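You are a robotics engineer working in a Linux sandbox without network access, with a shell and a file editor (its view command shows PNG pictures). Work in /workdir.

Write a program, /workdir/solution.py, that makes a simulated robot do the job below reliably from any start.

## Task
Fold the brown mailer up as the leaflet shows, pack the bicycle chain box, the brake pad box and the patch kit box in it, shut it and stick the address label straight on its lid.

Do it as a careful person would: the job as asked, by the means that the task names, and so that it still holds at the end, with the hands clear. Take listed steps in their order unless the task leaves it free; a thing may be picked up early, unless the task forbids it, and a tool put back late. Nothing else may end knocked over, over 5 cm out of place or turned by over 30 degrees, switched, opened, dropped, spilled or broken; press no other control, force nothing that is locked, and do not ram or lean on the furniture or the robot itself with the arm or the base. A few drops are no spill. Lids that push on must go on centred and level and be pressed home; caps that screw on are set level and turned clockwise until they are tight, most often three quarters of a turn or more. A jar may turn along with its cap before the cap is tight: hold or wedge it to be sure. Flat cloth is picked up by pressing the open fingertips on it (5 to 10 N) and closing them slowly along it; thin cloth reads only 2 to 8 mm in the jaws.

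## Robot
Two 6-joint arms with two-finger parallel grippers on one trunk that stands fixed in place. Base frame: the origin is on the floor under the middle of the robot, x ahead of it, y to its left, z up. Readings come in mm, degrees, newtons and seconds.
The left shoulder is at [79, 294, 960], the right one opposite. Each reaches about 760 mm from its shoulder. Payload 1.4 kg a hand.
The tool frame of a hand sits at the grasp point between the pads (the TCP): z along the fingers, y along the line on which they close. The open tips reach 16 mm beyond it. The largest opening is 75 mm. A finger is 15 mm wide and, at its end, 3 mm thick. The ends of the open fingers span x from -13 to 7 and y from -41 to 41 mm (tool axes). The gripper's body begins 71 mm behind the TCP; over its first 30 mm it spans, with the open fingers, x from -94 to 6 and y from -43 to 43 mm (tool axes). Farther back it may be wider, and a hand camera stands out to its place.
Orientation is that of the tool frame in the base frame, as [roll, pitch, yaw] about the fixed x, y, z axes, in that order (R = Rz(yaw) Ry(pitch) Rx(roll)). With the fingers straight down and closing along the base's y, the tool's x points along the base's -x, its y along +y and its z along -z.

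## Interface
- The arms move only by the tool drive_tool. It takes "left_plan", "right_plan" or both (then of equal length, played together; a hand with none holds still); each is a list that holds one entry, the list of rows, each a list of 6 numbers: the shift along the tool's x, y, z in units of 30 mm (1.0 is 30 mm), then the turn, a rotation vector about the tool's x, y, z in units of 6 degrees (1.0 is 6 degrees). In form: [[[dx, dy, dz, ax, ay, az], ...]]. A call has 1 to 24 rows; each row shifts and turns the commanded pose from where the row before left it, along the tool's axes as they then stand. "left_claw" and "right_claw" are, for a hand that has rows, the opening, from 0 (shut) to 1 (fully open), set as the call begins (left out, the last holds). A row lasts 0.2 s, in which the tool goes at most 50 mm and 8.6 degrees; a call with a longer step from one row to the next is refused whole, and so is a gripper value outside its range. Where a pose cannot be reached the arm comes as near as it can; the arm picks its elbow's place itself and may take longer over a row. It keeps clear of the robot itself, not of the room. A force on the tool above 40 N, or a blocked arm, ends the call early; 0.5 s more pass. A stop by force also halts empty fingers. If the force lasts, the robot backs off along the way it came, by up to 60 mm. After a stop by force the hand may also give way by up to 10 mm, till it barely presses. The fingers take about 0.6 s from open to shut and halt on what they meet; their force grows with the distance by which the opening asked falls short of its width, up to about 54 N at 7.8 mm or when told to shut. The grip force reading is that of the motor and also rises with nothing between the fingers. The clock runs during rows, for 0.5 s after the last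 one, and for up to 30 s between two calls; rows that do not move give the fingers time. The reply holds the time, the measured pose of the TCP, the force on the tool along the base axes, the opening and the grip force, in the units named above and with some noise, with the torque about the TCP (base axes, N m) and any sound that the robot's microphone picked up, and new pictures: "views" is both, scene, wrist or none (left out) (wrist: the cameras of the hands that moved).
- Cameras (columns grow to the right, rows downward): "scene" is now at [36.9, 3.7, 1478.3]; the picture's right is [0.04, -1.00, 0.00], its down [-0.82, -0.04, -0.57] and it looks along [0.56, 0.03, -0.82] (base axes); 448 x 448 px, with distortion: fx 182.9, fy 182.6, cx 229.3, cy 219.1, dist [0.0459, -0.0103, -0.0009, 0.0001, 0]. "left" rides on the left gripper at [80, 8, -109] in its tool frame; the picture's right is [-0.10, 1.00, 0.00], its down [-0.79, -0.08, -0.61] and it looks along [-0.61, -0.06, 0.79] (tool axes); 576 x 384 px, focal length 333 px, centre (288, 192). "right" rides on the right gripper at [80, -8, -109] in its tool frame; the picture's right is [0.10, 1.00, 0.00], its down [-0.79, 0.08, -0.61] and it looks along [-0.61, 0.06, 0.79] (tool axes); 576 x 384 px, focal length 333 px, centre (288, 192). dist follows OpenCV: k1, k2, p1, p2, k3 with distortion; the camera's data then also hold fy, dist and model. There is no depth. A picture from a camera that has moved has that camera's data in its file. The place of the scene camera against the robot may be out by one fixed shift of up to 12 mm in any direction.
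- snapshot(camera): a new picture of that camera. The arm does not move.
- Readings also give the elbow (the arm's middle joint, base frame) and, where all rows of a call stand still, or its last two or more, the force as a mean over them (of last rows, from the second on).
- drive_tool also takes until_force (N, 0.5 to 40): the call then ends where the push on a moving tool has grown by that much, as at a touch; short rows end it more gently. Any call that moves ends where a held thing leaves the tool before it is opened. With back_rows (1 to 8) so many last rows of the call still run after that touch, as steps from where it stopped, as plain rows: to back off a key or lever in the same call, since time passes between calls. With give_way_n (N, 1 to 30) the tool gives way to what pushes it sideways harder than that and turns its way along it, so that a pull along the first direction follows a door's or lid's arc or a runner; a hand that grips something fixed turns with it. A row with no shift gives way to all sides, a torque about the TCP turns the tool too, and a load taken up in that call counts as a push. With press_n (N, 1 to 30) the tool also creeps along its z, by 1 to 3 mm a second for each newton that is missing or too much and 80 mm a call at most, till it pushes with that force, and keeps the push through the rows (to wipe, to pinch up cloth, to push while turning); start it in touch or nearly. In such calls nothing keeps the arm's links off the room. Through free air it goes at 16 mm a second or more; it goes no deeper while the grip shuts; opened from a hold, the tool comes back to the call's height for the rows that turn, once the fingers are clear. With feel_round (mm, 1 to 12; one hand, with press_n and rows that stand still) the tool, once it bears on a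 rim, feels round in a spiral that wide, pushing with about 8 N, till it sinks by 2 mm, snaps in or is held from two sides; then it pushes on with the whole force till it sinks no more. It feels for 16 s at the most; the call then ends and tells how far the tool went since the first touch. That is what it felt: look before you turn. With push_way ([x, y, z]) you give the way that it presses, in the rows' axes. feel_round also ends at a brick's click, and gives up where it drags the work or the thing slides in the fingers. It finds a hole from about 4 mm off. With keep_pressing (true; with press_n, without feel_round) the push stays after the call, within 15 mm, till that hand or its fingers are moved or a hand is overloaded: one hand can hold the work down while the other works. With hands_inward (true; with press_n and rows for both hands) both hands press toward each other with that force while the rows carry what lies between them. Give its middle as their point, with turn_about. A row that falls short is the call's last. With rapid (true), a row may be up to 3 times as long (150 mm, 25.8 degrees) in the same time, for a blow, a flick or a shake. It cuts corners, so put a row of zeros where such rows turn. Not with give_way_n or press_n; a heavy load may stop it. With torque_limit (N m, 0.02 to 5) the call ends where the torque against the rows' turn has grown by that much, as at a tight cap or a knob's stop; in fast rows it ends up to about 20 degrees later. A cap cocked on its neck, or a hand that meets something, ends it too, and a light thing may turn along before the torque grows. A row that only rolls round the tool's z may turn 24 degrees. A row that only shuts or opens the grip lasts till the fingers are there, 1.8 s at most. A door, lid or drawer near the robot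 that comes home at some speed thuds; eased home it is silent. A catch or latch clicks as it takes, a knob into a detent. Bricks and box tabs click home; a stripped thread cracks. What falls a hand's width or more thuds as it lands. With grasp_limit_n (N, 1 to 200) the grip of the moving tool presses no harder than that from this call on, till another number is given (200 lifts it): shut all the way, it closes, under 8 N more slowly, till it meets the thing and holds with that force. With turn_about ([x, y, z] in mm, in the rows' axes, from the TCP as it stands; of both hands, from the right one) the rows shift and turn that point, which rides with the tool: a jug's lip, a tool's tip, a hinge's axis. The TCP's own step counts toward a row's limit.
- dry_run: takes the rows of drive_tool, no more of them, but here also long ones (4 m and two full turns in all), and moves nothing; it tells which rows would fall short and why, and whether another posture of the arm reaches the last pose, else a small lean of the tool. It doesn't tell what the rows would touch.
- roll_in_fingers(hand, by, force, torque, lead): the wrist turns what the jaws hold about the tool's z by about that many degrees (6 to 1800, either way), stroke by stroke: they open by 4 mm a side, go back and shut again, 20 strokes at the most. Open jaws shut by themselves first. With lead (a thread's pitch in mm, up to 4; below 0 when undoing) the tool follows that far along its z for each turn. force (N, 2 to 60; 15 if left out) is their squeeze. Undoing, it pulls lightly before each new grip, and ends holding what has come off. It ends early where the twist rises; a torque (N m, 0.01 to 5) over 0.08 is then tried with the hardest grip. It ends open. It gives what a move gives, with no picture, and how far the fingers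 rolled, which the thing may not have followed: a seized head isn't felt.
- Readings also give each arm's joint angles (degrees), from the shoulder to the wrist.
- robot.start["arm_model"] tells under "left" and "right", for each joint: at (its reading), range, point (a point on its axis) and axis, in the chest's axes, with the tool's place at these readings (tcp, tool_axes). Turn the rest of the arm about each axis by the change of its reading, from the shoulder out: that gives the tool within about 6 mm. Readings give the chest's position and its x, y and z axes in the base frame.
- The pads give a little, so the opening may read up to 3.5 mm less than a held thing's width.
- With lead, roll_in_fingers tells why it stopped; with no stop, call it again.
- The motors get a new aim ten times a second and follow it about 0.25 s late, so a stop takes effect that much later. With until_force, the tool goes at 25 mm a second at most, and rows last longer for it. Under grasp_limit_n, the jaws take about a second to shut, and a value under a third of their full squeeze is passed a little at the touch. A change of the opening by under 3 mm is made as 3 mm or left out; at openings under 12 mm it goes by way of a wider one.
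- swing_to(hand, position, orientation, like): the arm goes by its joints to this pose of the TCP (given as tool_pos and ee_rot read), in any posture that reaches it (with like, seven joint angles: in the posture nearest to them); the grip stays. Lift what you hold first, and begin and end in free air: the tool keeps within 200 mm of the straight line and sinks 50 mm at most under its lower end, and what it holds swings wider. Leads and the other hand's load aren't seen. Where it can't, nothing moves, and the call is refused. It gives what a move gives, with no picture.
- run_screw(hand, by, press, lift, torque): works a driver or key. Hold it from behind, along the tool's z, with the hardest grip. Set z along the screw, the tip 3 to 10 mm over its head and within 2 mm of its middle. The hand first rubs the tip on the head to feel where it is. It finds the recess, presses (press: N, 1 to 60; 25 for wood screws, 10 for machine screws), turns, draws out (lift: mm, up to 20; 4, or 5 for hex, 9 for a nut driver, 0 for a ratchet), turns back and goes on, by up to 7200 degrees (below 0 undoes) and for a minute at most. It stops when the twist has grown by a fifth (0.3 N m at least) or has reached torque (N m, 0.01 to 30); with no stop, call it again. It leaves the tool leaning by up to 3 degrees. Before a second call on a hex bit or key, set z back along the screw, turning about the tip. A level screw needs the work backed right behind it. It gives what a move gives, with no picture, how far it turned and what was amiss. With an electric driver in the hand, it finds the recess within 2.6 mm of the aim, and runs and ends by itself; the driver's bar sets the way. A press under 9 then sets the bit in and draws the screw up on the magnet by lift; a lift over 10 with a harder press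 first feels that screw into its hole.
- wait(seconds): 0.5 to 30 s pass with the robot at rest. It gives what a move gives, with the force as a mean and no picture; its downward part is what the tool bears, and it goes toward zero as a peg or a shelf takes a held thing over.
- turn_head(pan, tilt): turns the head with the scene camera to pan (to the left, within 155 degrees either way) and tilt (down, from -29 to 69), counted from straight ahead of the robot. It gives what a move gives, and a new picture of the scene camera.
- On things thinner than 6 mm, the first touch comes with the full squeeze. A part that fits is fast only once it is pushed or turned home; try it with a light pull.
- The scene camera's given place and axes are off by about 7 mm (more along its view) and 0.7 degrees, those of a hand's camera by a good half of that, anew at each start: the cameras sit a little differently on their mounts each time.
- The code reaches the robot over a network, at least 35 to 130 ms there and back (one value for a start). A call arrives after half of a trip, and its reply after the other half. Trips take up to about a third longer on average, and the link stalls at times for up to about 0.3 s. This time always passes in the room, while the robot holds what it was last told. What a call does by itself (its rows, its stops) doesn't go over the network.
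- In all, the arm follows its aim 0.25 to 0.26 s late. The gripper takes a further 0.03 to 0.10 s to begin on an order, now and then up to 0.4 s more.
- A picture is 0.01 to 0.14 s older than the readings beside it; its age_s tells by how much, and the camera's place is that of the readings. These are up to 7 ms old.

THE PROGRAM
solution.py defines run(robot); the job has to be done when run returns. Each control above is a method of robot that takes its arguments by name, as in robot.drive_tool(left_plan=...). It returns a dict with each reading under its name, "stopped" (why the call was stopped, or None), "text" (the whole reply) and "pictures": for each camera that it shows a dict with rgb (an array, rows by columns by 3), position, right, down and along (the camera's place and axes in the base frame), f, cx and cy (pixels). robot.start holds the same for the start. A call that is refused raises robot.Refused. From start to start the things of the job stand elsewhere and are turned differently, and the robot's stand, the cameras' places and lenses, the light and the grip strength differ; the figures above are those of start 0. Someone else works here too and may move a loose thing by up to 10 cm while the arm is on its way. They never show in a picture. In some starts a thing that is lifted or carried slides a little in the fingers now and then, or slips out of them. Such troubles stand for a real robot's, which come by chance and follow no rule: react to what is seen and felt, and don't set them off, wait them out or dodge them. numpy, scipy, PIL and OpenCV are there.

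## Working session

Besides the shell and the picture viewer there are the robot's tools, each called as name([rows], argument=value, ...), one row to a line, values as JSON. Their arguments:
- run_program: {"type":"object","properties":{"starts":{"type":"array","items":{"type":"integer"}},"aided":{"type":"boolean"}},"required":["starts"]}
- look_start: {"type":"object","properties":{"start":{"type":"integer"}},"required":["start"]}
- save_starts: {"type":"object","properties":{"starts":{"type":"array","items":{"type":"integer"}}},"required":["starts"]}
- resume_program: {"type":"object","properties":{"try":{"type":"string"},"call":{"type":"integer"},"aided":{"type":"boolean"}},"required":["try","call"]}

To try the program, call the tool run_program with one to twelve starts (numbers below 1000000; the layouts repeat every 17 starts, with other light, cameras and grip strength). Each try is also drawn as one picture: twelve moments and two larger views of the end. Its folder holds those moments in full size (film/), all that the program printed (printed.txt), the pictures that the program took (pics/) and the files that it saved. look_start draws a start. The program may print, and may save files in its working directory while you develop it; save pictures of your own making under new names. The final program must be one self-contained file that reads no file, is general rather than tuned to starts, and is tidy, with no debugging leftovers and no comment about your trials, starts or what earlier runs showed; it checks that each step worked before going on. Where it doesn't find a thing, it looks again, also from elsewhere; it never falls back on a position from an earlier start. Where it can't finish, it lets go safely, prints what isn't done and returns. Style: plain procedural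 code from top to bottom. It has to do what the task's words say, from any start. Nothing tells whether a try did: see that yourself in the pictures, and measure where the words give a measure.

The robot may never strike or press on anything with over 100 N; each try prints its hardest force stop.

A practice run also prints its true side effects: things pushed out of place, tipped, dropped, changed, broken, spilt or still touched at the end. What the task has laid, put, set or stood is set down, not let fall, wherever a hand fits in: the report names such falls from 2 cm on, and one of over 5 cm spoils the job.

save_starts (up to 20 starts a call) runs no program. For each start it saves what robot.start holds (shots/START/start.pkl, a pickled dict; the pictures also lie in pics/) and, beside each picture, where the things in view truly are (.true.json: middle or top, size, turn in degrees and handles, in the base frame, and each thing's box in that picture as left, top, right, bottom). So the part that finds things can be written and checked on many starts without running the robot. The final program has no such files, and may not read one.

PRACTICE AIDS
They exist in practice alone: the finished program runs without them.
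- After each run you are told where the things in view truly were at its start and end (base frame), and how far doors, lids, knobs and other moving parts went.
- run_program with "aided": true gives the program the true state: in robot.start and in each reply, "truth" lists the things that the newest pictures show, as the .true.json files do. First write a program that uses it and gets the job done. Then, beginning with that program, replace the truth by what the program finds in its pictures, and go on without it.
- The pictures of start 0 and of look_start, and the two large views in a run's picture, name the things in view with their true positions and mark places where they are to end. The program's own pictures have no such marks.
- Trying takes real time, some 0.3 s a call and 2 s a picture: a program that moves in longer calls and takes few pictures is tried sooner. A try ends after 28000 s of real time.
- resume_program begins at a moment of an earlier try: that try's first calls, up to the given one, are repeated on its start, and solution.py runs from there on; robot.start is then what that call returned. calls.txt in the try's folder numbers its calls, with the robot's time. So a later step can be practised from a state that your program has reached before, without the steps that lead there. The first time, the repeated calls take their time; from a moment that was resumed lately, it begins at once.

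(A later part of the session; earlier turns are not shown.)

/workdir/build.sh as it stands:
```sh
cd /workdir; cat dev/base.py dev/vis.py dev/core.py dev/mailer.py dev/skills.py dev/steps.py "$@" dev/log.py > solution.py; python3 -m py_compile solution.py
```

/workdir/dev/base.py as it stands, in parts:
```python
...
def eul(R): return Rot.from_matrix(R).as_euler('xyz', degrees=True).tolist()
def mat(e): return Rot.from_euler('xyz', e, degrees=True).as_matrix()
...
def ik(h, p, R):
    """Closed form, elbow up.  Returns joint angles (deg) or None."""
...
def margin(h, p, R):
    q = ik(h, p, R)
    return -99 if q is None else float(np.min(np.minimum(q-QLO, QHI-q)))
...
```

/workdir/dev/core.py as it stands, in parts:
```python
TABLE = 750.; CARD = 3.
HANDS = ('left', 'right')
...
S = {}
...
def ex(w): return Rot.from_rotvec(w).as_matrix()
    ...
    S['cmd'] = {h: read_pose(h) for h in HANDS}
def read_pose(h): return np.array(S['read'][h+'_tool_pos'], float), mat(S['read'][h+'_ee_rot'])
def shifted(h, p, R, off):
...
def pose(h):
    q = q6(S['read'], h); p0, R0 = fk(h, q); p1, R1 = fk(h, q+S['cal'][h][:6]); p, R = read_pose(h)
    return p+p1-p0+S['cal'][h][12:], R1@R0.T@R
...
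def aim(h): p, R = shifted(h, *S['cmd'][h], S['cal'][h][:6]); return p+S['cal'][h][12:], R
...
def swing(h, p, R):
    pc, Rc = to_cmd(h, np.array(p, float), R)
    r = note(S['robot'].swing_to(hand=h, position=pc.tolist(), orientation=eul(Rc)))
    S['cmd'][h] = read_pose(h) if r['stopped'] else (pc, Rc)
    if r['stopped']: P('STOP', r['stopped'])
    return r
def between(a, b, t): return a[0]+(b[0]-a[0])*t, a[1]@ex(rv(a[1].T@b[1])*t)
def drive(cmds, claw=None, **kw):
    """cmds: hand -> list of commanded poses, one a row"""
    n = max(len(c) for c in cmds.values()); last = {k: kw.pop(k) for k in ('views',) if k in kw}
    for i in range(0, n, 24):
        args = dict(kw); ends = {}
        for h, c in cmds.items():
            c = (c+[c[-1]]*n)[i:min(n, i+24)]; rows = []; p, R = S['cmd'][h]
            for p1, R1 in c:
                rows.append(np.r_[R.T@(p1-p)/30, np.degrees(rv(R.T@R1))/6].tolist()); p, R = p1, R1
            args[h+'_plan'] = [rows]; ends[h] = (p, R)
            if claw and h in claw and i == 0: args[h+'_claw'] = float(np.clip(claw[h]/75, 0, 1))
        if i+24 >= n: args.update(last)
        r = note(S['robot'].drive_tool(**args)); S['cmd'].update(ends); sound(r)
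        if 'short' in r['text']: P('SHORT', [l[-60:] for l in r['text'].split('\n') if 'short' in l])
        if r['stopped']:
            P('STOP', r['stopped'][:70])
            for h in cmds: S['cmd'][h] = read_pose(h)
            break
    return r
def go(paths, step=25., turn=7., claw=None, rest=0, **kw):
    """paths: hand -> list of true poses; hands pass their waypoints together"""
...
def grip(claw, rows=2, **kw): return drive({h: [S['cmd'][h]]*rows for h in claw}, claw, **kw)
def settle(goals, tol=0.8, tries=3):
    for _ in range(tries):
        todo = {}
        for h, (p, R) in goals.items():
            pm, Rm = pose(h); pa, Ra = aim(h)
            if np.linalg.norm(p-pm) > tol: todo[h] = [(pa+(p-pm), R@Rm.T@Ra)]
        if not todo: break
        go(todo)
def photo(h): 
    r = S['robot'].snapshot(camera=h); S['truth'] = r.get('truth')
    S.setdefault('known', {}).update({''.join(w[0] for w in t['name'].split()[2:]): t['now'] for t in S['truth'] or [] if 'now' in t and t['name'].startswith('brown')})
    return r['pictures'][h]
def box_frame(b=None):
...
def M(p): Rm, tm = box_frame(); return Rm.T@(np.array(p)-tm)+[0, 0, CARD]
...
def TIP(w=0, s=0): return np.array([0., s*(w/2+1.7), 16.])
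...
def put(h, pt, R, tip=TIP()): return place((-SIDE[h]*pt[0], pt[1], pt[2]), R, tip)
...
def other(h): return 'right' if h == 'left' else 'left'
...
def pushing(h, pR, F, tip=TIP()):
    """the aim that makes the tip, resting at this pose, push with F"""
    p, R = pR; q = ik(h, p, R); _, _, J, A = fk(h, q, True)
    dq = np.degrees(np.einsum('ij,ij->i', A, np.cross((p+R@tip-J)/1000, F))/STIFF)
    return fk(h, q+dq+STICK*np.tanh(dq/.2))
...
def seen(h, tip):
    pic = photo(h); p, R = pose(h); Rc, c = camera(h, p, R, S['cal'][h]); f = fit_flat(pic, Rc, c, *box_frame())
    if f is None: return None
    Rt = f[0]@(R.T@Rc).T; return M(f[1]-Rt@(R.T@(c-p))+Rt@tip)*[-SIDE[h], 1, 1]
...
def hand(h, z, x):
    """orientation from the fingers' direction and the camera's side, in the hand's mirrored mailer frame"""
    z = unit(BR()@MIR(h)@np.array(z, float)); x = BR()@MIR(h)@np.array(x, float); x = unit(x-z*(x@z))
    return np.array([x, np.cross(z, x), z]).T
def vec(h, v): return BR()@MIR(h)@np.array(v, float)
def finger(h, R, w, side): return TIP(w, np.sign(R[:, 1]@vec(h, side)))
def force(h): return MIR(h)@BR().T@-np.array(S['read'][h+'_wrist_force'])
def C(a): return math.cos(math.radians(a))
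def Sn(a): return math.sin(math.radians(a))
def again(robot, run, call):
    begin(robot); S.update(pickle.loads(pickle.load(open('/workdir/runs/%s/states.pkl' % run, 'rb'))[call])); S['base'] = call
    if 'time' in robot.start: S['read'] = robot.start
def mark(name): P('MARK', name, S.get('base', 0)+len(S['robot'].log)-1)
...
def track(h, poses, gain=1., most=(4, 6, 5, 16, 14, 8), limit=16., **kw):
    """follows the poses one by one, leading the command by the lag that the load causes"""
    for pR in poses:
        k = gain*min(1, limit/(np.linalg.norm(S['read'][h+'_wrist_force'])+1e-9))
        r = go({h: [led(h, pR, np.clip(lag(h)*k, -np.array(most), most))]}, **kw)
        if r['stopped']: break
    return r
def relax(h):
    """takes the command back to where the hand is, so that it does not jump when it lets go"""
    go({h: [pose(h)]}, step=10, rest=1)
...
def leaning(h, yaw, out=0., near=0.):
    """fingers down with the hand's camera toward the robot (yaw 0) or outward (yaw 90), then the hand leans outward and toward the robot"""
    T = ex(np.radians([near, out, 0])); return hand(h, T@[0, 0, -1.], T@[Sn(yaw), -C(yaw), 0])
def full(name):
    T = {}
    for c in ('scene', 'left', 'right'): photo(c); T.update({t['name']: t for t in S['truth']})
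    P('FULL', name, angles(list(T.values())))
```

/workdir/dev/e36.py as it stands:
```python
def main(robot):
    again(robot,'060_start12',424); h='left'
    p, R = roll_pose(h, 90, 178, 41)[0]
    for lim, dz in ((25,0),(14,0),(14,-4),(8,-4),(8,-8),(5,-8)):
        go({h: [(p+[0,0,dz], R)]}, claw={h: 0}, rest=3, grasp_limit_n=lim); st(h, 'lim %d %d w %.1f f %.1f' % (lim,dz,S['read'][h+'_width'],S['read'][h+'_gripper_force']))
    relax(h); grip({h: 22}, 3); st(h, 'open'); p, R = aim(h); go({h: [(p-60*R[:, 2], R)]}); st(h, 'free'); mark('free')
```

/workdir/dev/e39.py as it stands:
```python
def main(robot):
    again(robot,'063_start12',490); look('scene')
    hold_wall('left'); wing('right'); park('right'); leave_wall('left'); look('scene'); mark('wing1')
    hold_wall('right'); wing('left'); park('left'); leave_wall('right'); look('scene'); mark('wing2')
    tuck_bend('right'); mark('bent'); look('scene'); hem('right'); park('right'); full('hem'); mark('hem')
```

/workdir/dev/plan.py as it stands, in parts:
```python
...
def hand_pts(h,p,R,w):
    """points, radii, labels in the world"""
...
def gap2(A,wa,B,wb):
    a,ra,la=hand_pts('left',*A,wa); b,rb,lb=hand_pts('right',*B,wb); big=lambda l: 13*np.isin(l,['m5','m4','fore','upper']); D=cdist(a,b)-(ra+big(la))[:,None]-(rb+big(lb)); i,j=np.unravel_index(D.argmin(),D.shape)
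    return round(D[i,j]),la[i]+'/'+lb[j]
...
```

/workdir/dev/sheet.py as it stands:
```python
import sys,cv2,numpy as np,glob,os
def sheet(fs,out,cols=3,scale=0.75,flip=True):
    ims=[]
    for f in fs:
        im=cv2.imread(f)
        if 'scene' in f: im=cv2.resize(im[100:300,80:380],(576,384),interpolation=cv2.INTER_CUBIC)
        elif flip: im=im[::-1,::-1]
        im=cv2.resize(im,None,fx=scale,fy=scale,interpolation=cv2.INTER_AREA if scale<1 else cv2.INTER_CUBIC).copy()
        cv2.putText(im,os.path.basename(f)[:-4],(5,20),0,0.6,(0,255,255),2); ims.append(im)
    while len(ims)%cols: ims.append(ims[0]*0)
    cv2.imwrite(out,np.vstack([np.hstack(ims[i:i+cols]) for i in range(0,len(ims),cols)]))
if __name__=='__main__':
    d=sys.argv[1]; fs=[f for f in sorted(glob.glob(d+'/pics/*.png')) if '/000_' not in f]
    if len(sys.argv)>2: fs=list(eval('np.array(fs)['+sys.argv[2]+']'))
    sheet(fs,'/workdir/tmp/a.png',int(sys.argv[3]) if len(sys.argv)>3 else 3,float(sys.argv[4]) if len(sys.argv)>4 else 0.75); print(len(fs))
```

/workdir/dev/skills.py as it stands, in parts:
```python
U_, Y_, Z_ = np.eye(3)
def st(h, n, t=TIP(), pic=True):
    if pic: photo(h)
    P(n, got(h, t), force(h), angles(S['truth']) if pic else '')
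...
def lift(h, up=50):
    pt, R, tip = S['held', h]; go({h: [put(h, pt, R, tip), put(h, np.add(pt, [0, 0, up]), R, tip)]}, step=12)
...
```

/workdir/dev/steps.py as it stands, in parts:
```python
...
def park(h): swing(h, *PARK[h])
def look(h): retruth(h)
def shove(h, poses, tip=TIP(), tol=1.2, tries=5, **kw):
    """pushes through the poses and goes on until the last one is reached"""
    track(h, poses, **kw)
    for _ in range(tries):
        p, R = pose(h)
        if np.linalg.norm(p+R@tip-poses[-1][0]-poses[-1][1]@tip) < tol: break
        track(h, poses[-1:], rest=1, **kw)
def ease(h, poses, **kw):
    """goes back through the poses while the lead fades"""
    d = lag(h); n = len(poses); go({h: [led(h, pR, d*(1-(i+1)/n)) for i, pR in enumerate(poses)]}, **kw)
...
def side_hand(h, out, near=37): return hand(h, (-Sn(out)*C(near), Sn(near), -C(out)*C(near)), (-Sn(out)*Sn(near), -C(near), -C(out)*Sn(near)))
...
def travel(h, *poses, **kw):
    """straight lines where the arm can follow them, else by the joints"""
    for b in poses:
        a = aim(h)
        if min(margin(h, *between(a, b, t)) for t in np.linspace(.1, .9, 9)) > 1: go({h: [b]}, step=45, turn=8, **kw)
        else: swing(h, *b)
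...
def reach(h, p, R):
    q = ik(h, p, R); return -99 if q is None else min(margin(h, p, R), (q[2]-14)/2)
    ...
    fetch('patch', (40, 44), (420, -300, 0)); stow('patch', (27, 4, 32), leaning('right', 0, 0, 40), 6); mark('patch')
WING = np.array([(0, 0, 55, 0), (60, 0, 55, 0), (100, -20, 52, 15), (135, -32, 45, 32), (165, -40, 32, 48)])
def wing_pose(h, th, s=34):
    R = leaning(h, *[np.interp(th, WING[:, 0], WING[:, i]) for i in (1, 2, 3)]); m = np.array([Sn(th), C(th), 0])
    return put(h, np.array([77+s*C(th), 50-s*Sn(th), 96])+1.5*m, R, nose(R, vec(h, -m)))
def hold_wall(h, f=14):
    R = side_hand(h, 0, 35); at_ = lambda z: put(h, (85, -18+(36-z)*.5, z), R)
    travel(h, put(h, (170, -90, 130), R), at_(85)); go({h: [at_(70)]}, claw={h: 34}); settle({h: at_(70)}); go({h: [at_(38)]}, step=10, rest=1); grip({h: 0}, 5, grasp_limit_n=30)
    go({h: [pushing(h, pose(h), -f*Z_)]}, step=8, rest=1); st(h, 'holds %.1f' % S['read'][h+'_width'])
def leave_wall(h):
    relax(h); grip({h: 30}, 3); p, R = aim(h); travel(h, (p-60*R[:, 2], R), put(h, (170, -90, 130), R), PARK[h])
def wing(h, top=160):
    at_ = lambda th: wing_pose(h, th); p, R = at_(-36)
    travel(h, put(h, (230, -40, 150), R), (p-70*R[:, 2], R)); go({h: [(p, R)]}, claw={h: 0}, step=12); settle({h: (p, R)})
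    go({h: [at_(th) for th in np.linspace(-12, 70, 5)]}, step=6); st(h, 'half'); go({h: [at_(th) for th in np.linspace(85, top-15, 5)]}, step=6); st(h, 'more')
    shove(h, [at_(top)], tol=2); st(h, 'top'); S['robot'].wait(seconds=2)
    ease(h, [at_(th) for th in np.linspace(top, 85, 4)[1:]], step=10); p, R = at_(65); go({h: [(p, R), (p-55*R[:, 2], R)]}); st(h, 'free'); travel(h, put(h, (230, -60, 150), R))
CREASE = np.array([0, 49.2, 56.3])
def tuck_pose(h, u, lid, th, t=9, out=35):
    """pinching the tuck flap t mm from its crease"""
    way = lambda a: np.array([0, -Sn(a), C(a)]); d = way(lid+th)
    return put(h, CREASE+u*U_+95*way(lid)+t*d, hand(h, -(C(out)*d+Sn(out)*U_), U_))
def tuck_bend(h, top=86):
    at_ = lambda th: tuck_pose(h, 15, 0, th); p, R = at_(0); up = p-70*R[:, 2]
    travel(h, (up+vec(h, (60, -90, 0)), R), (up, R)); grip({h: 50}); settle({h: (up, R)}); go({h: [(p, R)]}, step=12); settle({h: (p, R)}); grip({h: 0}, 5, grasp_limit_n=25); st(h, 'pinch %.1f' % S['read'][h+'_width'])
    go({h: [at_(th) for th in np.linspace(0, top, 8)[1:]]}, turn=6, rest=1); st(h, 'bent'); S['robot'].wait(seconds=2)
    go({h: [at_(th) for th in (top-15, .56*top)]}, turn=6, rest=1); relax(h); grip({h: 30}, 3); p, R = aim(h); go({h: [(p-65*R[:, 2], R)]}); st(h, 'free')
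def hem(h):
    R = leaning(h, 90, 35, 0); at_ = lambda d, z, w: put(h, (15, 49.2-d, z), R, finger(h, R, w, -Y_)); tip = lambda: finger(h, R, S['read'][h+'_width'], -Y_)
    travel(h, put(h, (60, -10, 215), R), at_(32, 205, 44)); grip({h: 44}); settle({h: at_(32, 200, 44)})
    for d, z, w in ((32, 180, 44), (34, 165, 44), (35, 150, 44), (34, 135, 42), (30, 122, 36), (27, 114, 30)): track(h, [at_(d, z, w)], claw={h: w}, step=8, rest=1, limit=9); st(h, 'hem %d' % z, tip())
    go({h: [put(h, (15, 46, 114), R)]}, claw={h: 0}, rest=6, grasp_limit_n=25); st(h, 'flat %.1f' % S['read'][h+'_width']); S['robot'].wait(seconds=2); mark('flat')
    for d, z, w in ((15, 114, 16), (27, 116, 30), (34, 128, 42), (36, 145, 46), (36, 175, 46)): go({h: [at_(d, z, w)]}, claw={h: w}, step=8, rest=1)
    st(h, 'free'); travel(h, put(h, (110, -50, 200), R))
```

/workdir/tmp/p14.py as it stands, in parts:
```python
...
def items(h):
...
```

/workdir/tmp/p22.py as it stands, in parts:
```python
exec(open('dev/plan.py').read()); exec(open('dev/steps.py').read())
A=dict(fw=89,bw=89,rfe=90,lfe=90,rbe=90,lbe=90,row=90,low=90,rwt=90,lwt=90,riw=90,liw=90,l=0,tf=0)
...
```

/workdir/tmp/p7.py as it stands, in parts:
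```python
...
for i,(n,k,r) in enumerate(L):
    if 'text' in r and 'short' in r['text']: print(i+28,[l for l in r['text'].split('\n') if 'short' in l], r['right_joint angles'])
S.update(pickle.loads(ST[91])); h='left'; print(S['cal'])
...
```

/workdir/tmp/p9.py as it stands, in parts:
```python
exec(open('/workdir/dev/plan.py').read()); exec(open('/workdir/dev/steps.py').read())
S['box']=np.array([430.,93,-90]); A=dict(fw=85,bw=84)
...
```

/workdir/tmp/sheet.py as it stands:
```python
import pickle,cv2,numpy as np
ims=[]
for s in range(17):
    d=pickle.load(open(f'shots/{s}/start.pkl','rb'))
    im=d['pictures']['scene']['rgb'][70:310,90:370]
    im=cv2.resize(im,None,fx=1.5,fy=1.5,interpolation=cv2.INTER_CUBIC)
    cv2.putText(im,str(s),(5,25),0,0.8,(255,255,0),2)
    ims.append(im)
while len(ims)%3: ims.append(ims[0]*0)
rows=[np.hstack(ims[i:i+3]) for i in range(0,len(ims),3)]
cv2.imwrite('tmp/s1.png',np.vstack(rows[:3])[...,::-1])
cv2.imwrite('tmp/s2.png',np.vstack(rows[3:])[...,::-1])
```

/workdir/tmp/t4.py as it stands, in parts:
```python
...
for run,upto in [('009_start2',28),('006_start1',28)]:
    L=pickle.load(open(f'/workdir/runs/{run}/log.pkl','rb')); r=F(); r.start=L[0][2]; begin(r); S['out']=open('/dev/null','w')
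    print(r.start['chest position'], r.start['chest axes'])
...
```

View /workdir/tmp/a.png

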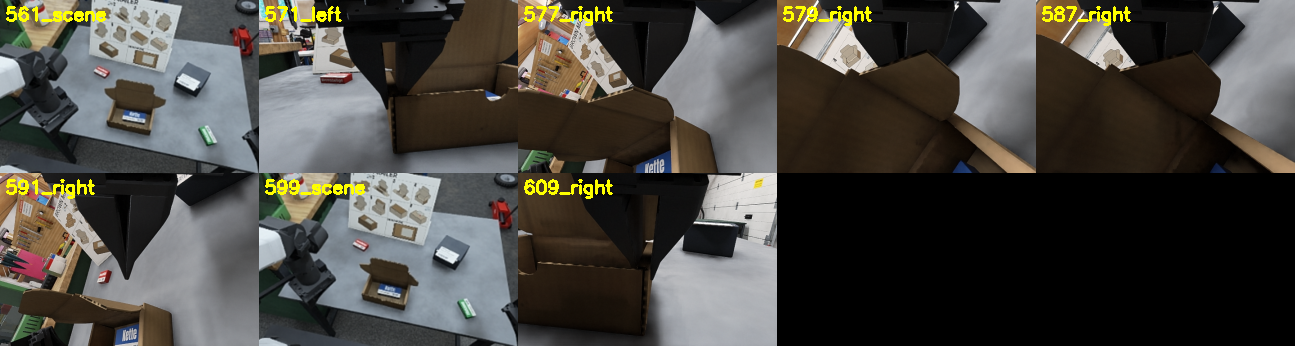

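```bash
cd /workdir; cat > dev/fake.py <<'E'
"""kinematic stand-in: python3 dev/fake.py dev/eN.py"""
import sys, traceback
exec(open('/workdir/dev/plan.py').read()); _reach=reach; exec(open('/workdir/dev/steps.py').read())
class Refused(Exception): pass
class Fake:
    Refused=Refused
    def __init__(s): s.log=[0]; s.start={}; s.seen={}
    def init(s):
        s.p={h:S['cmd'][h] for h in HANDS}; s.w={h:S['read'][h+'_width'] for h in HANDS}
    def warn(s,kind,v,txt):
        st_=[f.name for f in traceback.extract_stack()[2:] if f.name not in('main','go','drive','drive_tool','warn','check','swing_to','<listcomp>','<lambda>')]
        k=(kind,'>'.join(st_))
        if k not in s.seen or v<s.seen[k][0]: s.seen[k]=(v,txt)
    def check(s,h):
        m=margin(h,*s.p[h])
        if m<2: s.warn('reach '+h,m,'%s q=%s'%(M(s.p[h][0]),ik(h,*s.p[h])))
        g=gap2(s.p['left'],s.w['left'],s.p['right'],s.w['right'])
        if g[0]<8: s.warn('gap',g[0],g[1])
        pts,rad,lab=hand_pts(h,*s.p[h],s.w[h]); z=pts[:,2]-rad-TABLE; z[np.isin(lab,['f-','f+'])]=99
        if z.min()<3: s.warn('table '+h,z.min(),lab[z.argmin()])
    def reply(s):
        r=dict(time=0,stopped=None,text='',pictures={h:None for h in('left','right','scene')},truth=[])
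        for h in HANDS:
            q=ik(h,*s.p[h]); q=np.zeros(6) if q is None else q
            r.update({h+'_tool_pos':s.p[h][0].tolist(),h+'_ee_rot':eul(s.p[h][1]),h+'_width':s.w[h],h+'_wrist_force':[0,0,0],h+'_gripper_force':0,h+'_joint angles':np.insert(q,2,0).tolist()})
        s.log.append(0); return r
    def drive_tool(s,**k):
        n=max(len(k[h+'_plan'][0]) for h in HANDS if h+'_plan' in k)
        for i in range(n):
            for h in HANDS:
                if h+'_plan' in k:
                    if h+'_claw' in k: s.w[h]=k[h+'_claw']*75
                    r=np.array(k[h+'_plan'][0][i]); p,R=s.p[h]
                    if np.linalg.norm(r[:3])*30>50 or np.linalg.norm(r[3:])*6>8.6: s.warn('row',0,str(r))
                    s.p[h]=(p+R@r[:3]*30,R@ex(np.radians(r[3:]*6)))
                    if i%2==0 or i==n-1: s.check(h)
        return s.reply()
    def swing_to(s,hand,position,orientation,**k):
        s.warn('swing',0,str(M(np.array(position)))); s.p[hand]=(np.array(position),mat(orientation)); s.check(hand); return s.reply()
    def wait(s,**k): return s.reply()
    def snapshot(s,**k): return {'truth':[],'pictures':{k['camera']:None}}
def again(robot,run,call):
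    S.update(pickle.loads(pickle.load(open('/workdir/runs/%s/states.pkl'%run,'rb'))[call])); S['robot']=robot; S['out']=open('/dev/null','w'); robot.init()
def look(h): pass
def true(k): return 90
exec(open(sys.argv[1]).read())
F=Fake()
try: main(F)
except Exception: print(traceback.format_exc()[-600:])
for k,v in F.seen.items(): print(*k,round(v[0],1),v[1])
print('calls',len(F.log))
E
python3 - <<'E'
s=open('dev/steps.py').read()
a=s.index("def wing(h, top=160):"); b=s.index("CREASE =")
s=s[:a]+'''def wing(h, top=160):
    at_ = lambda th: wing_pose(h, th); p, R = at_(-30)
    travel(h, put(h, (180, -30, 130), R), (p-50*R[:, 2], R)); go({h: [(p, R)]}, claw={h: 0}, step=12); settle({h: (p, R)})
    for th in np.linspace(-5, top, 12):
        track(h, [at_(th)], step=6, limit=10); shove(h, [], tol=4, tries=2, goal=at_(th), limit=10); st(h, 'wing %d' % th)
    shove(h, [at_(top)], tol=2); st(h, 'top'); S['robot'].wait(seconds=2)
    ease(h, [at_(th) for th in np.linspace(top, 85, 4)[1:]], step=10); p, R = at_(65); go({h: [(p, R), (p-55*R[:, 2], R)]}); st(h, 'free'); travel(h, put(h, (180, -60, 130), R))
'''+s[b:]
s=s.replace("def wing_pose(h, th, s=34):","def wing_pose(h, th, s=36):").replace("50-s*Sn(th), 96])","50-4*C(th)-s*Sn(th), 100])")
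s=s.replace('''tol=1.2, tries=5, **kw):
    """pushes through the poses and goes on until the last one is reached"""
    track(h, poses, **kw)
''','''tol=1.2, tries=5, goal=None, **kw):
    """pushes through the poses and goes on until the last one is reached"""
    if poses: track(h, poses, **kw)
    else: poses = [goal]
''')
open('dev/steps.py','w').write(s)
E
python3 dev/fake.py dev/e39.py
```

```text
swing park>swing 0 [ 382.1 -184.9  210.1]
reach left wing>travel -3.1 [-159.5   70.5  144. ] q=[ -9.3  66.2  41.   91.1  35.9 -13.9]
reach left wing 0.4 [-151.4   70.5  138. ] q=[ -8.4  65.1  44.4  87.6  35.7 -12.3]
calls 95
```

```bash
cd /workdir; sed -i 's/WING = np.array(\[(0, 0, 55, 0), (60, 0, 55, 0),/WING = np.array([(0, 0, 55, 9), (60, 0, 55, 7),/' dev/steps.py; python3 dev/fake.py dev/e39.py; sh build.sh dev/e39.py
cat > last.sh <<'E'
d=$(ls -d /workdir/runs/*/ | tail -1); cat ${d}out.txt | tail -${N:-60} | if [ -n "$Q" ]; then sed -E 's/(bw|fw|low|row|lwt|rwt|liw|riw|lfe|rfe|lbe|rbe)=(8[7-9]|9[0-3]) //g'; else cat; fi; [ -n "$1" ] && python3 /workdir/dev/sheet.py $d "$@"
E
```

```text
swing park>swing 0 [ 382.1 -184.9  210.1]
calls 95
```

resume_program(try="063_start12", call=490, aided=true)

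```text
start 12: the program ran to its end; ended at 764 s after 146 calls; force stops 0; side effects: none; picture: runs/065_start12/film.png
truly, at the start (base frame, mm): brown mailer middle [404.0, 88.0, 751.0], turned -74.0 degrees; bicycle chain box middle [394.0, 456.0, 760.0], turned -21.0 degrees; brown mailer inside top [408.0, 89.0, 753.0], turned -74.0 degrees; brake pad box middle [646.0, 288.0, 759.0], turned -110.0 degrees; patch kit box middle [405.0, -228.0, 760.0], turned 27.0 degrees; address label middle [615.0, -127.0, 826.0], turned -114.0 degrees; brown mailer left wall top middle [363.0, 229.0, 751.0], turned to -0.0 degrees (shut 90.0, open 0.0); brown mailer left inner wall middle [355.0, 258.0, 751.0], turned to -0.0 degrees (shut 90.0, open 0.0); brown mailer left outer wall middle [372.0, 199.0, 751.0], turned to -0.0 degrees (shut 90.0, open 0.0); brown mailer left front ear middle [302.0, 169.0, 751.0], turned to -0.0 degrees (shut 90.0, open 0.0); brown mailer right front ear middle [361.0, -35.0, 751.0], turned to -0.0 degrees (shut 90.0, open 0.0); brown mailer left back ear middle [447.0, 211.0, 751.0], turned to 0.0 degrees (shut 90.0, open 0.0); brown mailer front wall middle [331.0, 67.0, 751.0], turned to 0.0 degrees (shut 90.0, open 0.0); brown mailer right outer wall middle [436.0, -24.0, 751.0], turned to -0.0 degrees (shut 90.0, open 0.0); brown mailer right wall top middle [445.0, -53.0, 751.0], turned to -0.0 degrees (shut 90.0, open 0.0); brown mailer right inner wall middle [453.0, -82.0, 751.0], turned to -0.0 degrees (shut 90.0, open 0.0)
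truly, at the end (base frame, mm): brown mailer middle [436.0, 84.0, 751.0], turned -92.0 degrees; bicycle chain box middle [446.0, 72.0, 763.0], turned -90.0 degrees; brown mailer inside top [440.0, 84.0, 753.0], turned -92.0 degrees; brake pad box middle [646.0, 288.0, 759.0], turned -110.0 degrees; address label middle [615.0, -127.0, 825.0], turned -114.0 degrees; brown mailer tuck flap middle [463.0, 83.0, 919.0], turned to 38.6 degrees (shut 90.0, open 0.0); brown mailer lid middle [481.0, 83.0, 854.0], turned to 1.6 degrees (shut 90.0, open 0.0); brown mailer right lid wing middle [460.0, 7.0, 853.0], turned to 93.0 degrees (shut 90.0, open 0.0); brown mailer left lid wing middle [464.0, 159.0, 853.0], turned to 92.3 degrees (shut 90.0, open 0.0); brown mailer right wall top middle [434.0, -1.0, 806.0], turned to 90.3 degrees (shut 90.0, open 0.0); brown mailer back wall middle [484.0, 83.0, 779.0], turned to 91.3 degrees (shut 90.0, open 0.0); brown mailer right inner wall middle [434.0, 2.0, 780.0], turned to 89.0 degrees (shut 90.0, open 0.0); brown mailer right back ear middle [461.0, -2.0, 777.0], turned to 89.4 degrees (shut 90.0, open 0.0); brown mailer left wall top middle [438.0, 169.0, 806.0], turned to 90.0 degrees (shut 90.0, open 0.0); brown mailer front wall middle [387.0, 85.0, 779.0], turned to 89.5 degrees (shut 90.0, open 0.0); brown mailer left inner wall middle [438.0, 165.0, 780.0], turned to 89.3 degrees (shut 90.0, open 0.0)
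truly, parts that move: brown mailer left wall top turns from 90 (shut) to 0 (open) degrees: -0 at the start, -0 to 91.1 on the way, 90 at the end; brown mailer left inner wall turns from 90 (shut) to 0 (open) degrees: -0 at the start, -0 to 89.9 on the way, 89.3 at the end; brown mailer left outer wall turns from 90 (shut) to 0 (open) degrees: -0 at the start, -0 to 89.9 on the way, 89.5 at the end; brown mailer left front ear turns from 90 (shut) to 0 (open) degrees: -0 at the start, -0 to 89.5 on the way, 89.4 at the end; brown mailer right front ear turns from 90 (shut) to 0 (open) degrees: -0 at the start, -0 to 89.4 on the way, 89.4 at the end; brown mailer left back ear turns from 90 (shut) to 0 (open) degrees: 0 at the start, 0 to 89.5 on the way, 89.4 at the end; brown mailer front wall turns from 90 (shut) to 0 (open) degrees: 0 at the start, 0 to 89.5 on the way, 89.5 at the end; brown mailer right outer wall turns from 90 (shut) to 0 (open) degrees: -0 at the start, -0 to 89.8 on the way, 89.5 at the end
```

```bash
cd /workdir; Q=1 N=70 sh last.sh '32:52' 5 0.45
```

```text
box [416.8  82.6 -91.2] B[409  85 751] -91 t0
holds 9.1 [ 86.1 -23.   35.7] [ -1.1  -0.8 -14.4] B[410  84 751] -91 t0
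wing -5 [114.1  58.3 100.4] [ 1.  -1.8  1.1] B[410  84 751] -91 t0
wing 10 [115.2  50.9 101.3] [ 1.3 -3.3  1.1] rlw=6 B[410  84 751] -91 t0
wing 25 [113.4  42.7 100.4] [-0.9 -2.3  0.1] rlw=10 B[410  84 751] -91 t0
wing 40 [107.3  33.   98.9] [-0.8 -3.2 -0.6] rlw=23 B[409  84 751] -91 t0
wing 55 [102.7  23.9  95.8] [-1.  -5.   2.1] rlw=42 B[409  84 751] -91 t0
wing 70 [92.5 21.3 99.4] [-1.7  0.4  0.4] rlw=66 B[409  84 751] -91 t0
wing 85 [83.8 17.4 96.2] [-2.   0.9  0.2] rlw=83 B[409  84 751] -91 t0
wing 100 [73.5 13.9 97. ] [-0.8 -0.2 -0.3] rlw=101 B[409  84 751] -91 t0
wing 115 [65.9 19.1 97.6] [-0.8 -3.2  0.9] rlw=114 B[409  84 751] -91 t0
wing 130 [54.1 18.1 96. ] [-1.2  0.6 -0.1] rlw=129 B[409  84 751] -91 t0
wing 145 [44.6 25.  99.9] [-2.7  3.2 -0.1] rlw=145 B[409  84 751] -91 t0
wing 160 [40.  35.6 97.1] [-0.3  2.   0. ] rlw=161 B[410  84 751] -91 t0
top [40.6 34.9 96.4] [-0.3  0.2 -1. ] rlw=160 B[410  84 751] -91 t0
free [139.4  17.8 127.5] [1.  0.1 1.3] rlw=93 B[410  84 751] -91 t0
box [417.8  81.6 -91.2] B[410  84 751] -91 t0
MARK wing1 553
holds 9.1 [ 85.7 -23.8  36.3] [  0.2   2.  -13.4] rlw=93 B[410  84 751] -91 t0
wing -5 [111.6  59.2 100.1] [ 0.3 -3.   0.1] rlw=93 B[410  84 751] -91 t0
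wing 10 [112.9  50.9 100.5] [ 0.9 -3.7  0.7] llw=10 rlw=93 B[410  84 751] -91 t0
wing 25 [112.6  41.4  99.6] [-0.2 -2.5 -0.3] llw=21 rlw=93 B[409  84 751] -91 t0
wing 40 [107.7  29.5  98.4] [-1.8 -0.7  0.1] llw=41 rlw=93 B[409  84 751] -91 t0
wing 55 [100.4  26.   97.6] [-1.7 -2.5  0.1] llw=53 rlw=93 B[409  84 751] -91 t0
wing 70 [92.3 20.3 98.4] [-0.8 -1.8  0.3] llw=70 rlw=93 B[409  84 751] -91 t0
wing 85 [84.5 17.4 96.2] [-3.2 -4.5  2. ] llw=84 rlw=93 B[409  84 751] -91 t0
wing 100 [73.4 13.5 97.3] [-1.2  3.4 -0.3] llw=102 rlw=93 B[409  84 751] -91 t0
wing 115 [64.  16.5 97. ] [-2.9 -1.6  1.7] llw=115 rlw=93 B[409  84 751] -91 t0
wing 130 [55.3 17.7 95.9] [-2.5  1.9  0.1] llw=128 rlw=93 B[409  84 751] -91 t0
wing 145 [43.8 24.7 97. ] [-1.8 -2.7  2.2] llw=147 rlw=93 B[409  84 751] -91 t0
wing 160 [40.  34.2 96.7] [-2.4 -1.9 -0.3] llw=161 rlw=93 B[409  84 751] -91 t0
top [40.2 35.  97.3] [-0.2 -0.2 -0.5] llw=162 rlw=93 B[409  84 751] -91 t0
free [139.6  14.7 126.3] [ 1.8  4.8 -0.1] llw=92 rlw=93 B[409  84 751] -91 t0
box [416.8  81.6 -91.2] llw=92 rlw=93 B[409  84 751] -91 t0
MARK wing2 611
pinch 2.4 [ 14.   49.5 164.8] [ 0.3 -0.4 -0.1] llw=92 rlw=93 B[410  84 751] -91 t0
bent [ 14.5  40.3 150.6] [ 0.1  0.8 -1.1] l=11 llw=92 rlw=93 tf=72 B[440  84 751] -90 t0
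free [ 51.6   9.3 194. ] [ 2.2 -2.7 -0.1] llw=92 rlw=93 tf=39 B[436  84 751] -92 t0
MARK bent 629
box [443.8  81.6 -92.2] llw=92 rlw=93 tf=39 B[436  84 751] -92 t0
ht'); park('right'); full('hem'); mark('hem')
                                                     ~~~^^^^^^^^^
  File "solution.py", line 670, in hem
    for d, z, w in ((32, 180, 44), (34, 165, 44), (35, 150, 44), (34, 135, 42), (30, 122, 36), (27, 114, 30)): track(h, [at_(d, z, w)], claw={h: w}, step=8, rest=1, limit=9); st(h, 'hem %d' % z, tip())
                                                                                                               ~~~~~^^^^^^^^^^^^^^^^^^^^^^^^^^^^^^^^^^^^^^^^^^^^^^^^^^^^^^^^^
  File "solution.py", line 333, in track
    r = go({h: [led(h, pR, np.clip(lag(h)*k, -np.array(most), most))]}, **kw)
                                   ~~~^^^
  File "solution.py", line 324, in lag
    return ik(h, *S['cmd'][h])-ik(h, *read_pose(h))
           ~~~~~~~~~~~~~~~~~~~^~~~~~~~~~~~~~~~~~~~~
TypeError: unsupported operand type(s) for -: 'NoneType' and 'float'

6
```

```bash
cd /workdir; cat > tmp/p22.py <<'E'
exec(open('dev/plan.py').read()); exec(open('dev/steps.py').read())
for b in ([418,85,-90],):
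 S['box']=np.array(b,float)
 for h in HANDS:
  o=other(h)
  for nr,y in ((35,-18),(50,-22),(15,-10)):
   H=put(o,(85,y,38),side_hand(o,0,nr)); g=lambda pR,w: (gap2(pR,w,H,10) if h=='left' else gap2(H,10,pR,w))[0]
   for out,u in ((35,15),(40,35),(48,35)):
    r=[]
    for lid,t in ((0,0),(0,40),(0,75),(0,85)):
        pR=tuck_pose(h,u,lid,t,9,out); r.append((round(reach(h,*pR)),g(pR,3)))
    for z,w,t in ((200,48,55),(112,38,135)):
        R=leaning(h,90,out,0); pR=put(h,(u,51,z),R,finger(h,R,w,Y_)); r.append((round(reach(h,*pR)),g(pR,w)))
    print(h,nr,round(reach(o,*H)),out,u,r)
E
python3 tmp/p22.py
```

```text
left 35 46 35 15 [(30, 9), (46, -35), (14, -17), (-9, -1), (25, -9), (39, -16)]
left 35 46 40 35 [(31, 24), (43, -14), (12, 6), (-11, 21), (26, 12), (40, 2)]
left 35 46 48 35 [(35, 35), (41, -1), (11, 17), (-11, 32), (29, 20), (41, 11)]
left 50 50 35 15 [(30, 62), (46, -16), (14, -16), (-9, -11), (25, 41), (39, 34)]
left 50 50 40 35 [(31, 72), (43, 7), (12, 7), (-11, 9), (26, 53), (40, 44)]
left 50 50 48 35 [(35, 80), (41, 21), (11, 19), (-11, 23), (29, 58), (41, 49)]
left 15 33 35 15 [(30, -32), (46, -12), (14, 27), (-9, 21), (25, -13), (39, -29)]
left 15 33 40 35 [(31, -7), (43, 11), (12, 46), (-11, 47), (26, 11), (40, -7)]
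left 15 33 48 35 [(35, 8), (41, 21), (11, 52), (-11, 57), (29, 18), (41, 4)]
right 35 39 35 15 [(15, 7), (45, -17), (30, 3), (12, 13), (16, 1), (26, -2)]
right 35 39 40 35 [(23, 29), (49, 9), (25, 27), (8, 37), (24, 26), (31, 20)]
right 35 39 48 35 [(29, 41), (51, 23), (21, 40), (6, 50), (30, 38), (36, 31)]
right 50 24 35 15 [(15, 57), (45, 2), (30, 1), (12, 8), (16, 40), (26, 35)]
right 50 24 40 35 [(23, 73), (49, 26), (25, 27), (8, 32), (24, 56), (31, 50)]
right 50 24 48 35 [(29, 84), (51, 36), (21, 38), (6, 47), (30, 65), (36, 58)]
right 15 49 35 15 [(15, -15), (45, 3), (30, 28), (12, 21), (16, 6), (26, -8)]
right 15 49 40 35 [(23, 13), (49, 29), (25, 51), (8, 47), (24, 31), (31, 15)]
right 15 49 48 35 [(29, 28), (51, 44), (21, 66), (6, 62), (30, 41), (36, 27)]
```

```bash
cd /workdir; python3 - <<'E'
s=open('dev/steps.py').read()
s=s.replace("t=9, out=35):","t=9, out=45):").replace("at_ = lambda th: tuck_pose(h, 15, 0, th); p, R = at_(0)","at_ = lambda th: tuck_pose(h, 28, 0, th); p, R = at_(0)")
s=s.replace("R = leaning(h, 90, 35, 0); at_ = lambda d, z, w: put(h, (15, 49.2-d, z)","R = leaning(h, 90, 45, 0); at_ = lambda d, z, w: put(h, (28, 49.2-d, z)").replace("put(h, (15, 46, 114), R)","put(h, (28, 46, 114), R)")
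s=s.replace("R = side_hand(h, 0, 35); at_ = lambda z: put(h, (85, -18+(36-z)*.5, z), R)","R = side_hand(h, 0, 42); at_ = lambda z: put(h, (85, -14+(36-z)*.5, z), R)")
s=s.replace("go({h: [at_(th) for th in np.linspace(0, top, 8)[1:]]}, turn=6, rest=1); st(h, 'bent')","track(h, [at_(th) for th in np.linspace(0, top, 8)[1:]], turn=6, limit=6); shove(h, [at_(top)], tol=2, tries=2, limit=6); st(h, 'bent')")
s=s.replace("go({h: [at_(th) for th in (top-15, .56*top)]}, turn=6, rest=1); relax(h)","ease(h, [at_(th) for th in (top-15, .56*top)], turn=6, rest=1); relax(h)")
open('dev/steps.py','w').write(s)
E
cat > dev/e40.py <<'E'
def main(robot):
    again(robot,'065_start12',611)
    hold_wall('left'); tuck_bend('right'); mark('bent'); hem('right'); park('right'); mark('hem'); leave_wall('left'); look('scene'); full('hem'); mark('left')
E
python3 dev/fake.py dev/e40.py; sh build.sh dev/e40.py
```

```text
swing park>swing 0 [ 381.1 -183.9  210.1]
calls 49
```

resume_program(try="065_start12", call=611, aided=true)

```text
start 12: the program ran to its end; ended at 812 s after 71 calls; force stops 0; side effects: none; picture: runs/066_start12/film.png
truly, at the start (base frame, mm): brown mailer middle [404.0, 88.0, 751.0], turned -74.0 degrees; bicycle chain box middle [394.0, 456.0, 760.0], turned -21.0 degrees; brown mailer inside top [408.0, 89.0, 753.0], turned -74.0 degrees; brake pad box middle [646.0, 288.0, 759.0], turned -110.0 degrees; patch kit box middle [405.0, -228.0, 760.0], turned 27.0 degrees; address label middle [615.0, -127.0, 826.0], turned -114.0 degrees; brown mailer left wall top middle [363.0, 229.0, 751.0], turned to -0.0 degrees (shut 90.0, open 0.0); brown mailer left inner wall middle [355.0, 258.0, 751.0], turned to -0.0 degrees (shut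 90.0, open 0.0); brown mailer left outer wall middle [372.0, 199.0, 751.0], turned to -0.0 degrees (shut 90.0, open 0.0); brown mailer left front ear middle [302.0, 169.0, 751.0], turned to -0.0 degrees (shut 90.0, open 0.0); brown mailer right front ear middle [361.0, -35.0, 751.0], turned to -0.0 degrees (shut 90.0, open 0.0); brown mailer left back ear middle [447.0, 211.0, 751.0], turned to 0.0 degrees (shut 90.0, open 0.0); brown mailer front wall middle [331.0, 67.0, 751.0], turned to 0.0 degrees (shut 90.0, open 0.0); brown mailer right outer wall middle [436.0, -24.0, 751.0], turned to -0.0 degrees (shut 90.0, open 0.0); brown mailer right wall top middle [445.0, -53.0, 751.0], turned to -0.0 degrees (shut 90.0, open 0.0); brown mailer right inner wall middle [453.0, -82.0, 751.0], turned to -0.0 degrees (shut 90.0, open 0.0)
truly, at the end (base frame, mm): brown mailer middle [407.0, 82.0, 751.0], turned -93.0 degrees; bicycle chain box middle [421.0, 68.0, 763.0], turned -91.0 degrees; brown mailer inside top [411.0, 81.0, 753.0], turned -93.0 degrees; brake pad box middle [646.0, 288.0, 759.0], turned -110.0 degrees; patch kit box middle [405.0, -228.0, 760.0], turned 27.0 degrees; address label middle [615.0, -127.0, 825.0], turned -114.0 degrees; brown mailer left wall top middle [411.0, 167.0, 806.0], turned to 91.8 degrees (shut 90.0, open 0.0); brown mailer left lid wing middle [438.0, 156.0, 854.0], turned to 92.3 degrees (shut 90.0, open 0.0); brown mailer left outer wall middle [411.0, 170.0, 779.0], turned to 89.5 degrees (shut 90.0, open 0.0); brown mailer left inner wall middle [411.0, 163.0, 779.0], turned to 87.4 degrees (shut 90.0, open 0.0); brown mailer tuck flap middle [435.0, 80.0, 917.0], turned to 46.6 degrees (shut 90.0, open 0.0); brown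 mailer front wall middle [358.0, 84.0, 779.0], turned to 89.5 degrees (shut 90.0, open 0.0); brown mailer lid middle [454.0, 79.0, 854.0], turned to 0.4 degrees (shut 90.0, open 0.0); brown mailer back wall middle [455.0, 79.0, 779.0], turned to 90.8 degrees (shut 90.0, open 0.0); brown mailer right lid wing middle [430.0, 4.0, 854.0], turned to 92.9 degrees (shut 90.0, open 0.0); brown mailer right wall top middle [403.0, -4.0, 806.0], turned to 90.3 degrees (shut 90.0, open 0.0)
truly, parts that move: brown mailer left wall top turns from 90 (shut) to 0 (open) degrees: -0 at the start, -0 to 93.1 on the way, 91.8 at the end; brown mailer left inner wall turns from 90 (shut) to 0 (open) degrees: -0 at the start, -0 to 90 on the way, 87.4 at the end; brown mailer left outer wall turns from 90 (shut) to 0 (open) degrees: -0 at the start, -0 to 90 on the way, 89.5 at the end; brown mailer left front ear turns from 90 (shut) to 0 (open) degrees: -0 at the start, -0 to 89.4 on the way, 89.4 at the end; brown mailer right front ear turns from 90 (shut) to 0 (open) degrees: -0 at the start, -0 to -0 on the way, -0 at the end; brown mailer left back ear turns from 90 (shut) to 0 (open) degrees: 0 at the start, 0 to 89.4 on the way, 89.4 at the end; brown mailer front wall turns from 90 (shut) to 0 (open) degrees: 0 at the start, 0 to 89.5 on the way, 89.5 at the end; brown mailer right outer wall turns from 90 (shut) to 0 (open) degrees: -0 at the start, -0 to 89.8 on the way, 89.5 at the end
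```

```bash
cd /workdir; Q=1 N=70 sh last.sh '0:15' 5 0.45
```

```text
holds 9.1 [ 87.1 -18.6  36.5] [ -0.4   1.3 -18. ] llw=92 B[410  83 751] -91 t0
pinch 2.4 [ 27.2  50.  156.9] [-1.6  2.2  0. ] llw=92 rlw=93 B[410  83 751] -91 t0
bent [ 28.1  40.6 153. ] [ 0.9 -1.3 -1.2] llw=92 rlw=93 tf=83 B[410  83 751] -91 t0
free [ 72.7   9.8 188.7] [ 1.9 -2.1  0.8] llw=92 rlw=93 tf=47 B[410  83 751] -91 t0
MARK bent 644
hem 180 [ 28.3  19.  184.1] [ 2.3 -1.9  0.3] llw=92 rlw=93 tf=47 B[410  83 751] -91 t0
hem 165 [ 26.   18.6 169. ] [ 2.7 -4.9 -1.3] l=6 llw=92 rlw=93 tf=53 B[410  83 751] -91 t0
hem 150 [ 24.1  19.1 160.4] [-1.2  1.7 -1.3] l=9 llw=92 rlw=93 tf=54 B[410  83 751] -91 t0
hem 135 [ 21.4  25.5 155.9] [-0.2 -1.1 -5.8] l=9 llw=92 rlw=93 tf=54 B[410  83 751] -91 t0
hem 122 [ 21.7  26.8 152.6] [ -3.9  -0.3 -15. ] l=10 llw=92 rlw=93 tf=51 B[410  83 751] -91 t0
hem 114 [ 20.3  30.9 148. ] [ -4.5  -0.3 -16.8] l=10 llw=92 rlw=93 tf=47 B[410  83 751] -91 t0
flat 0.0 [ 20.1  59.4 151.5] [-4.2  1.4 -7.2] l=-5 llw=92 rlw=93 tf=47 B[410  83 751] -91 t0
MARK flat 665
free [ 31.5  44.8 171. ] [-0.5 -0.4  0.2] llw=92 rlw=93 tf=46 B[407  82 751] -93 t0
MARK hem 673
box [414.8  79.6 -93.2] llw=92 rlw=93 tf=47 B[407  82 751] -93 t0
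FULL hem llw=92 rlw=93 tf=47 B[407  82 751] -93 t0
MARK left 682
15
```

```bash
cd /workdir; python3 - <<'E'
s=open('dev/steps.py').read()
a=s.index("def hem(h):")
s=s[:a]+'''def hold_top(h, f=22):
    R = leaning(h, 0, 32, 12); travel(h, put(h, (170, -60, 130), R), put(h, (105, -8, 85), R)); grip({h: 0}); settle({h: put(h, (86.5, -5, 66), R)}); e = (aim(h)[0]-pose(h)[0])*[1, 1, 0]
    p = put(h, (86.5, -5, 59.5), R)[0]+e; go({h: [(p, R), pushing(h, (p, R), -f*Z_)]}, step=6, rest=2); S['held', h] = ((88, -5, 60), R, TIP()); st(h, 'on top')
def ridge(h, lid, th, s, t, near=None, w=None, u=12, out=38):
    """the rear fingertip on the lid, s mm from the tuck's crease, the front one on the tuck, t mm from it"""
    way = lambda a: np.array([0, -Sn(a), C(a)]); c = CREASE+u*U_+95*way(lid)
    back = c-s*way(lid)+3.2*way(lid-90); d = c+t*way(lid+th)+3.2*way(lid+th-90)-back
    if near is None: near = math.degrees(math.atan2(-d[2], -d[1])); w = np.linalg.norm(d)-3.4
    up = way(near); R = hand(h, -(C(out)*up+Sn(out)*U_), U_)
    return put(h, back, R, finger(h, R, w, way(near-90))+[5, 0, 0]), w
def shut(h):
    tip = lambda: finger(h, pose(h)[1], S['read'][h+'_width'], Y_)+[5, 0, 0]
    (p, R), w = ridge(h, -8, 0, 12, 0, -10, 75); travel(h, (p+vec(h, (70, -40, 50)), R), (p+vec(h, (35, 0, 42)), R)); grip({h: 75}); go({h: [(p, R)]}, step=12); settle({h: (p, R)}); st(h, 'behind', tip())
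    for a in ((2, 0, 11, 0, -12, 75), (12, 0, 10, 0, -14, 75), (22, 0, 9, 0, -16, 75), (32, 0, 8, 0, -18, 75), (34, 0, 8, 0, -18, 46),
              (38, 64, 9, 38), (43, 80, 13, 37), (48, 95, 18, 36), (53, 107, 24, 34), (57, 114, 28, 33), (62, 113, 30, 31), (67, 108, 30, 27),
              (72, 0, 28, 0, 16, 70), (80, 0, 24, 0, 16, 72), (88, 0, 22, 0, 16, 72)):
        pR, w = ridge(h, *a); track(h, [pR], claw={h: w}, step=6, rest=1, limit=9); shove(h, [], tol=2.5, tries=2, goal=pR, limit=9); st(h, 'shut %d %d' % a[:2], tip())
    mark('down'); pR, w = ridge(h, 90, 0, 22, 0, 16, 72); go({h: [pushing(h, pR, -15*Z_)]}, step=5, rest=8); st(h, 'home', tip())
    go({h: [pR, (pR[0]+10*Z_, pR[1])]}, step=4, rest=2); st(h, 'eased', tip()); go({h: [(pR[0]+70*Z_, pR[1])]}, step=8); st(h, 'off', tip())
'''
open('dev/steps.py','w').write(s)
E
cat > dev/e41.py <<'E'
def main(robot):
    again(robot,'066_start12',682)
    hold_top('right'); mark('held'); shut('left'); park('left'); lift('right'); park('right'); full('shut'); mark('shut')
E
python3 dev/fake.py dev/e41.py; sed "s/'right'/'XX'/g; s/'left'/'right'/g; s/'XX'/'left'/g" dev/e41.py > tmp/e41m.py; python3 dev/fake.py tmp/e41m.py
```

```text
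swing park>swing 0 [-208.6 -205.3  211.6]
calls 34
swing park>swing 0 [ 385.2 -168.6  210.1]
calls 33
```

```bash
cd /workdir; python3 - <<'E'
s=open('dev/steps.py').read()
s=s.replace("pR, w = ridge(h, *a); track(h, [pR], claw={h: w}, step=6, rest=1, limit=9); shove(h, [], tol=2.5, tries=2, goal=pR, limit=9); st(h, 'shut %d %d' % a[:2], tip())",
"pR, w = ridge(h, *a); mould(h, last, (pR, w), limit=9); last = (pR, w); st(h, 'shut %d %d' % a[:2], tip())")
s=s.replace("st(h, 'behind', tip())","st(h, 'behind', tip()); last = ((p, R), 75)")
s=s.replace("def shut(h):",'''def mould(h, a, b, tol=2.5, **kw):
    """goes from one pose and opening to the next, hand and jaws in step"""
    n = int(abs(b[1]-a[1])/9)+1
    for t in np.arange(1, n+1)/n: track(h, [between(a[0], b[0], t)], claw={h: a[1]+(b[1]-a[1])*t}, step=7, **kw)
    shove(h, [], tol=tol, tries=2, goal=b[0], **kw)
def shut(h):''')
open('dev/steps.py','w').write(s)
E
python3 dev/fake.py dev/e41.py; sh build.sh dev/e41.py
```

```text
swing park>swing 0 [-208.6 -205.3  211.6]
calls 40
```

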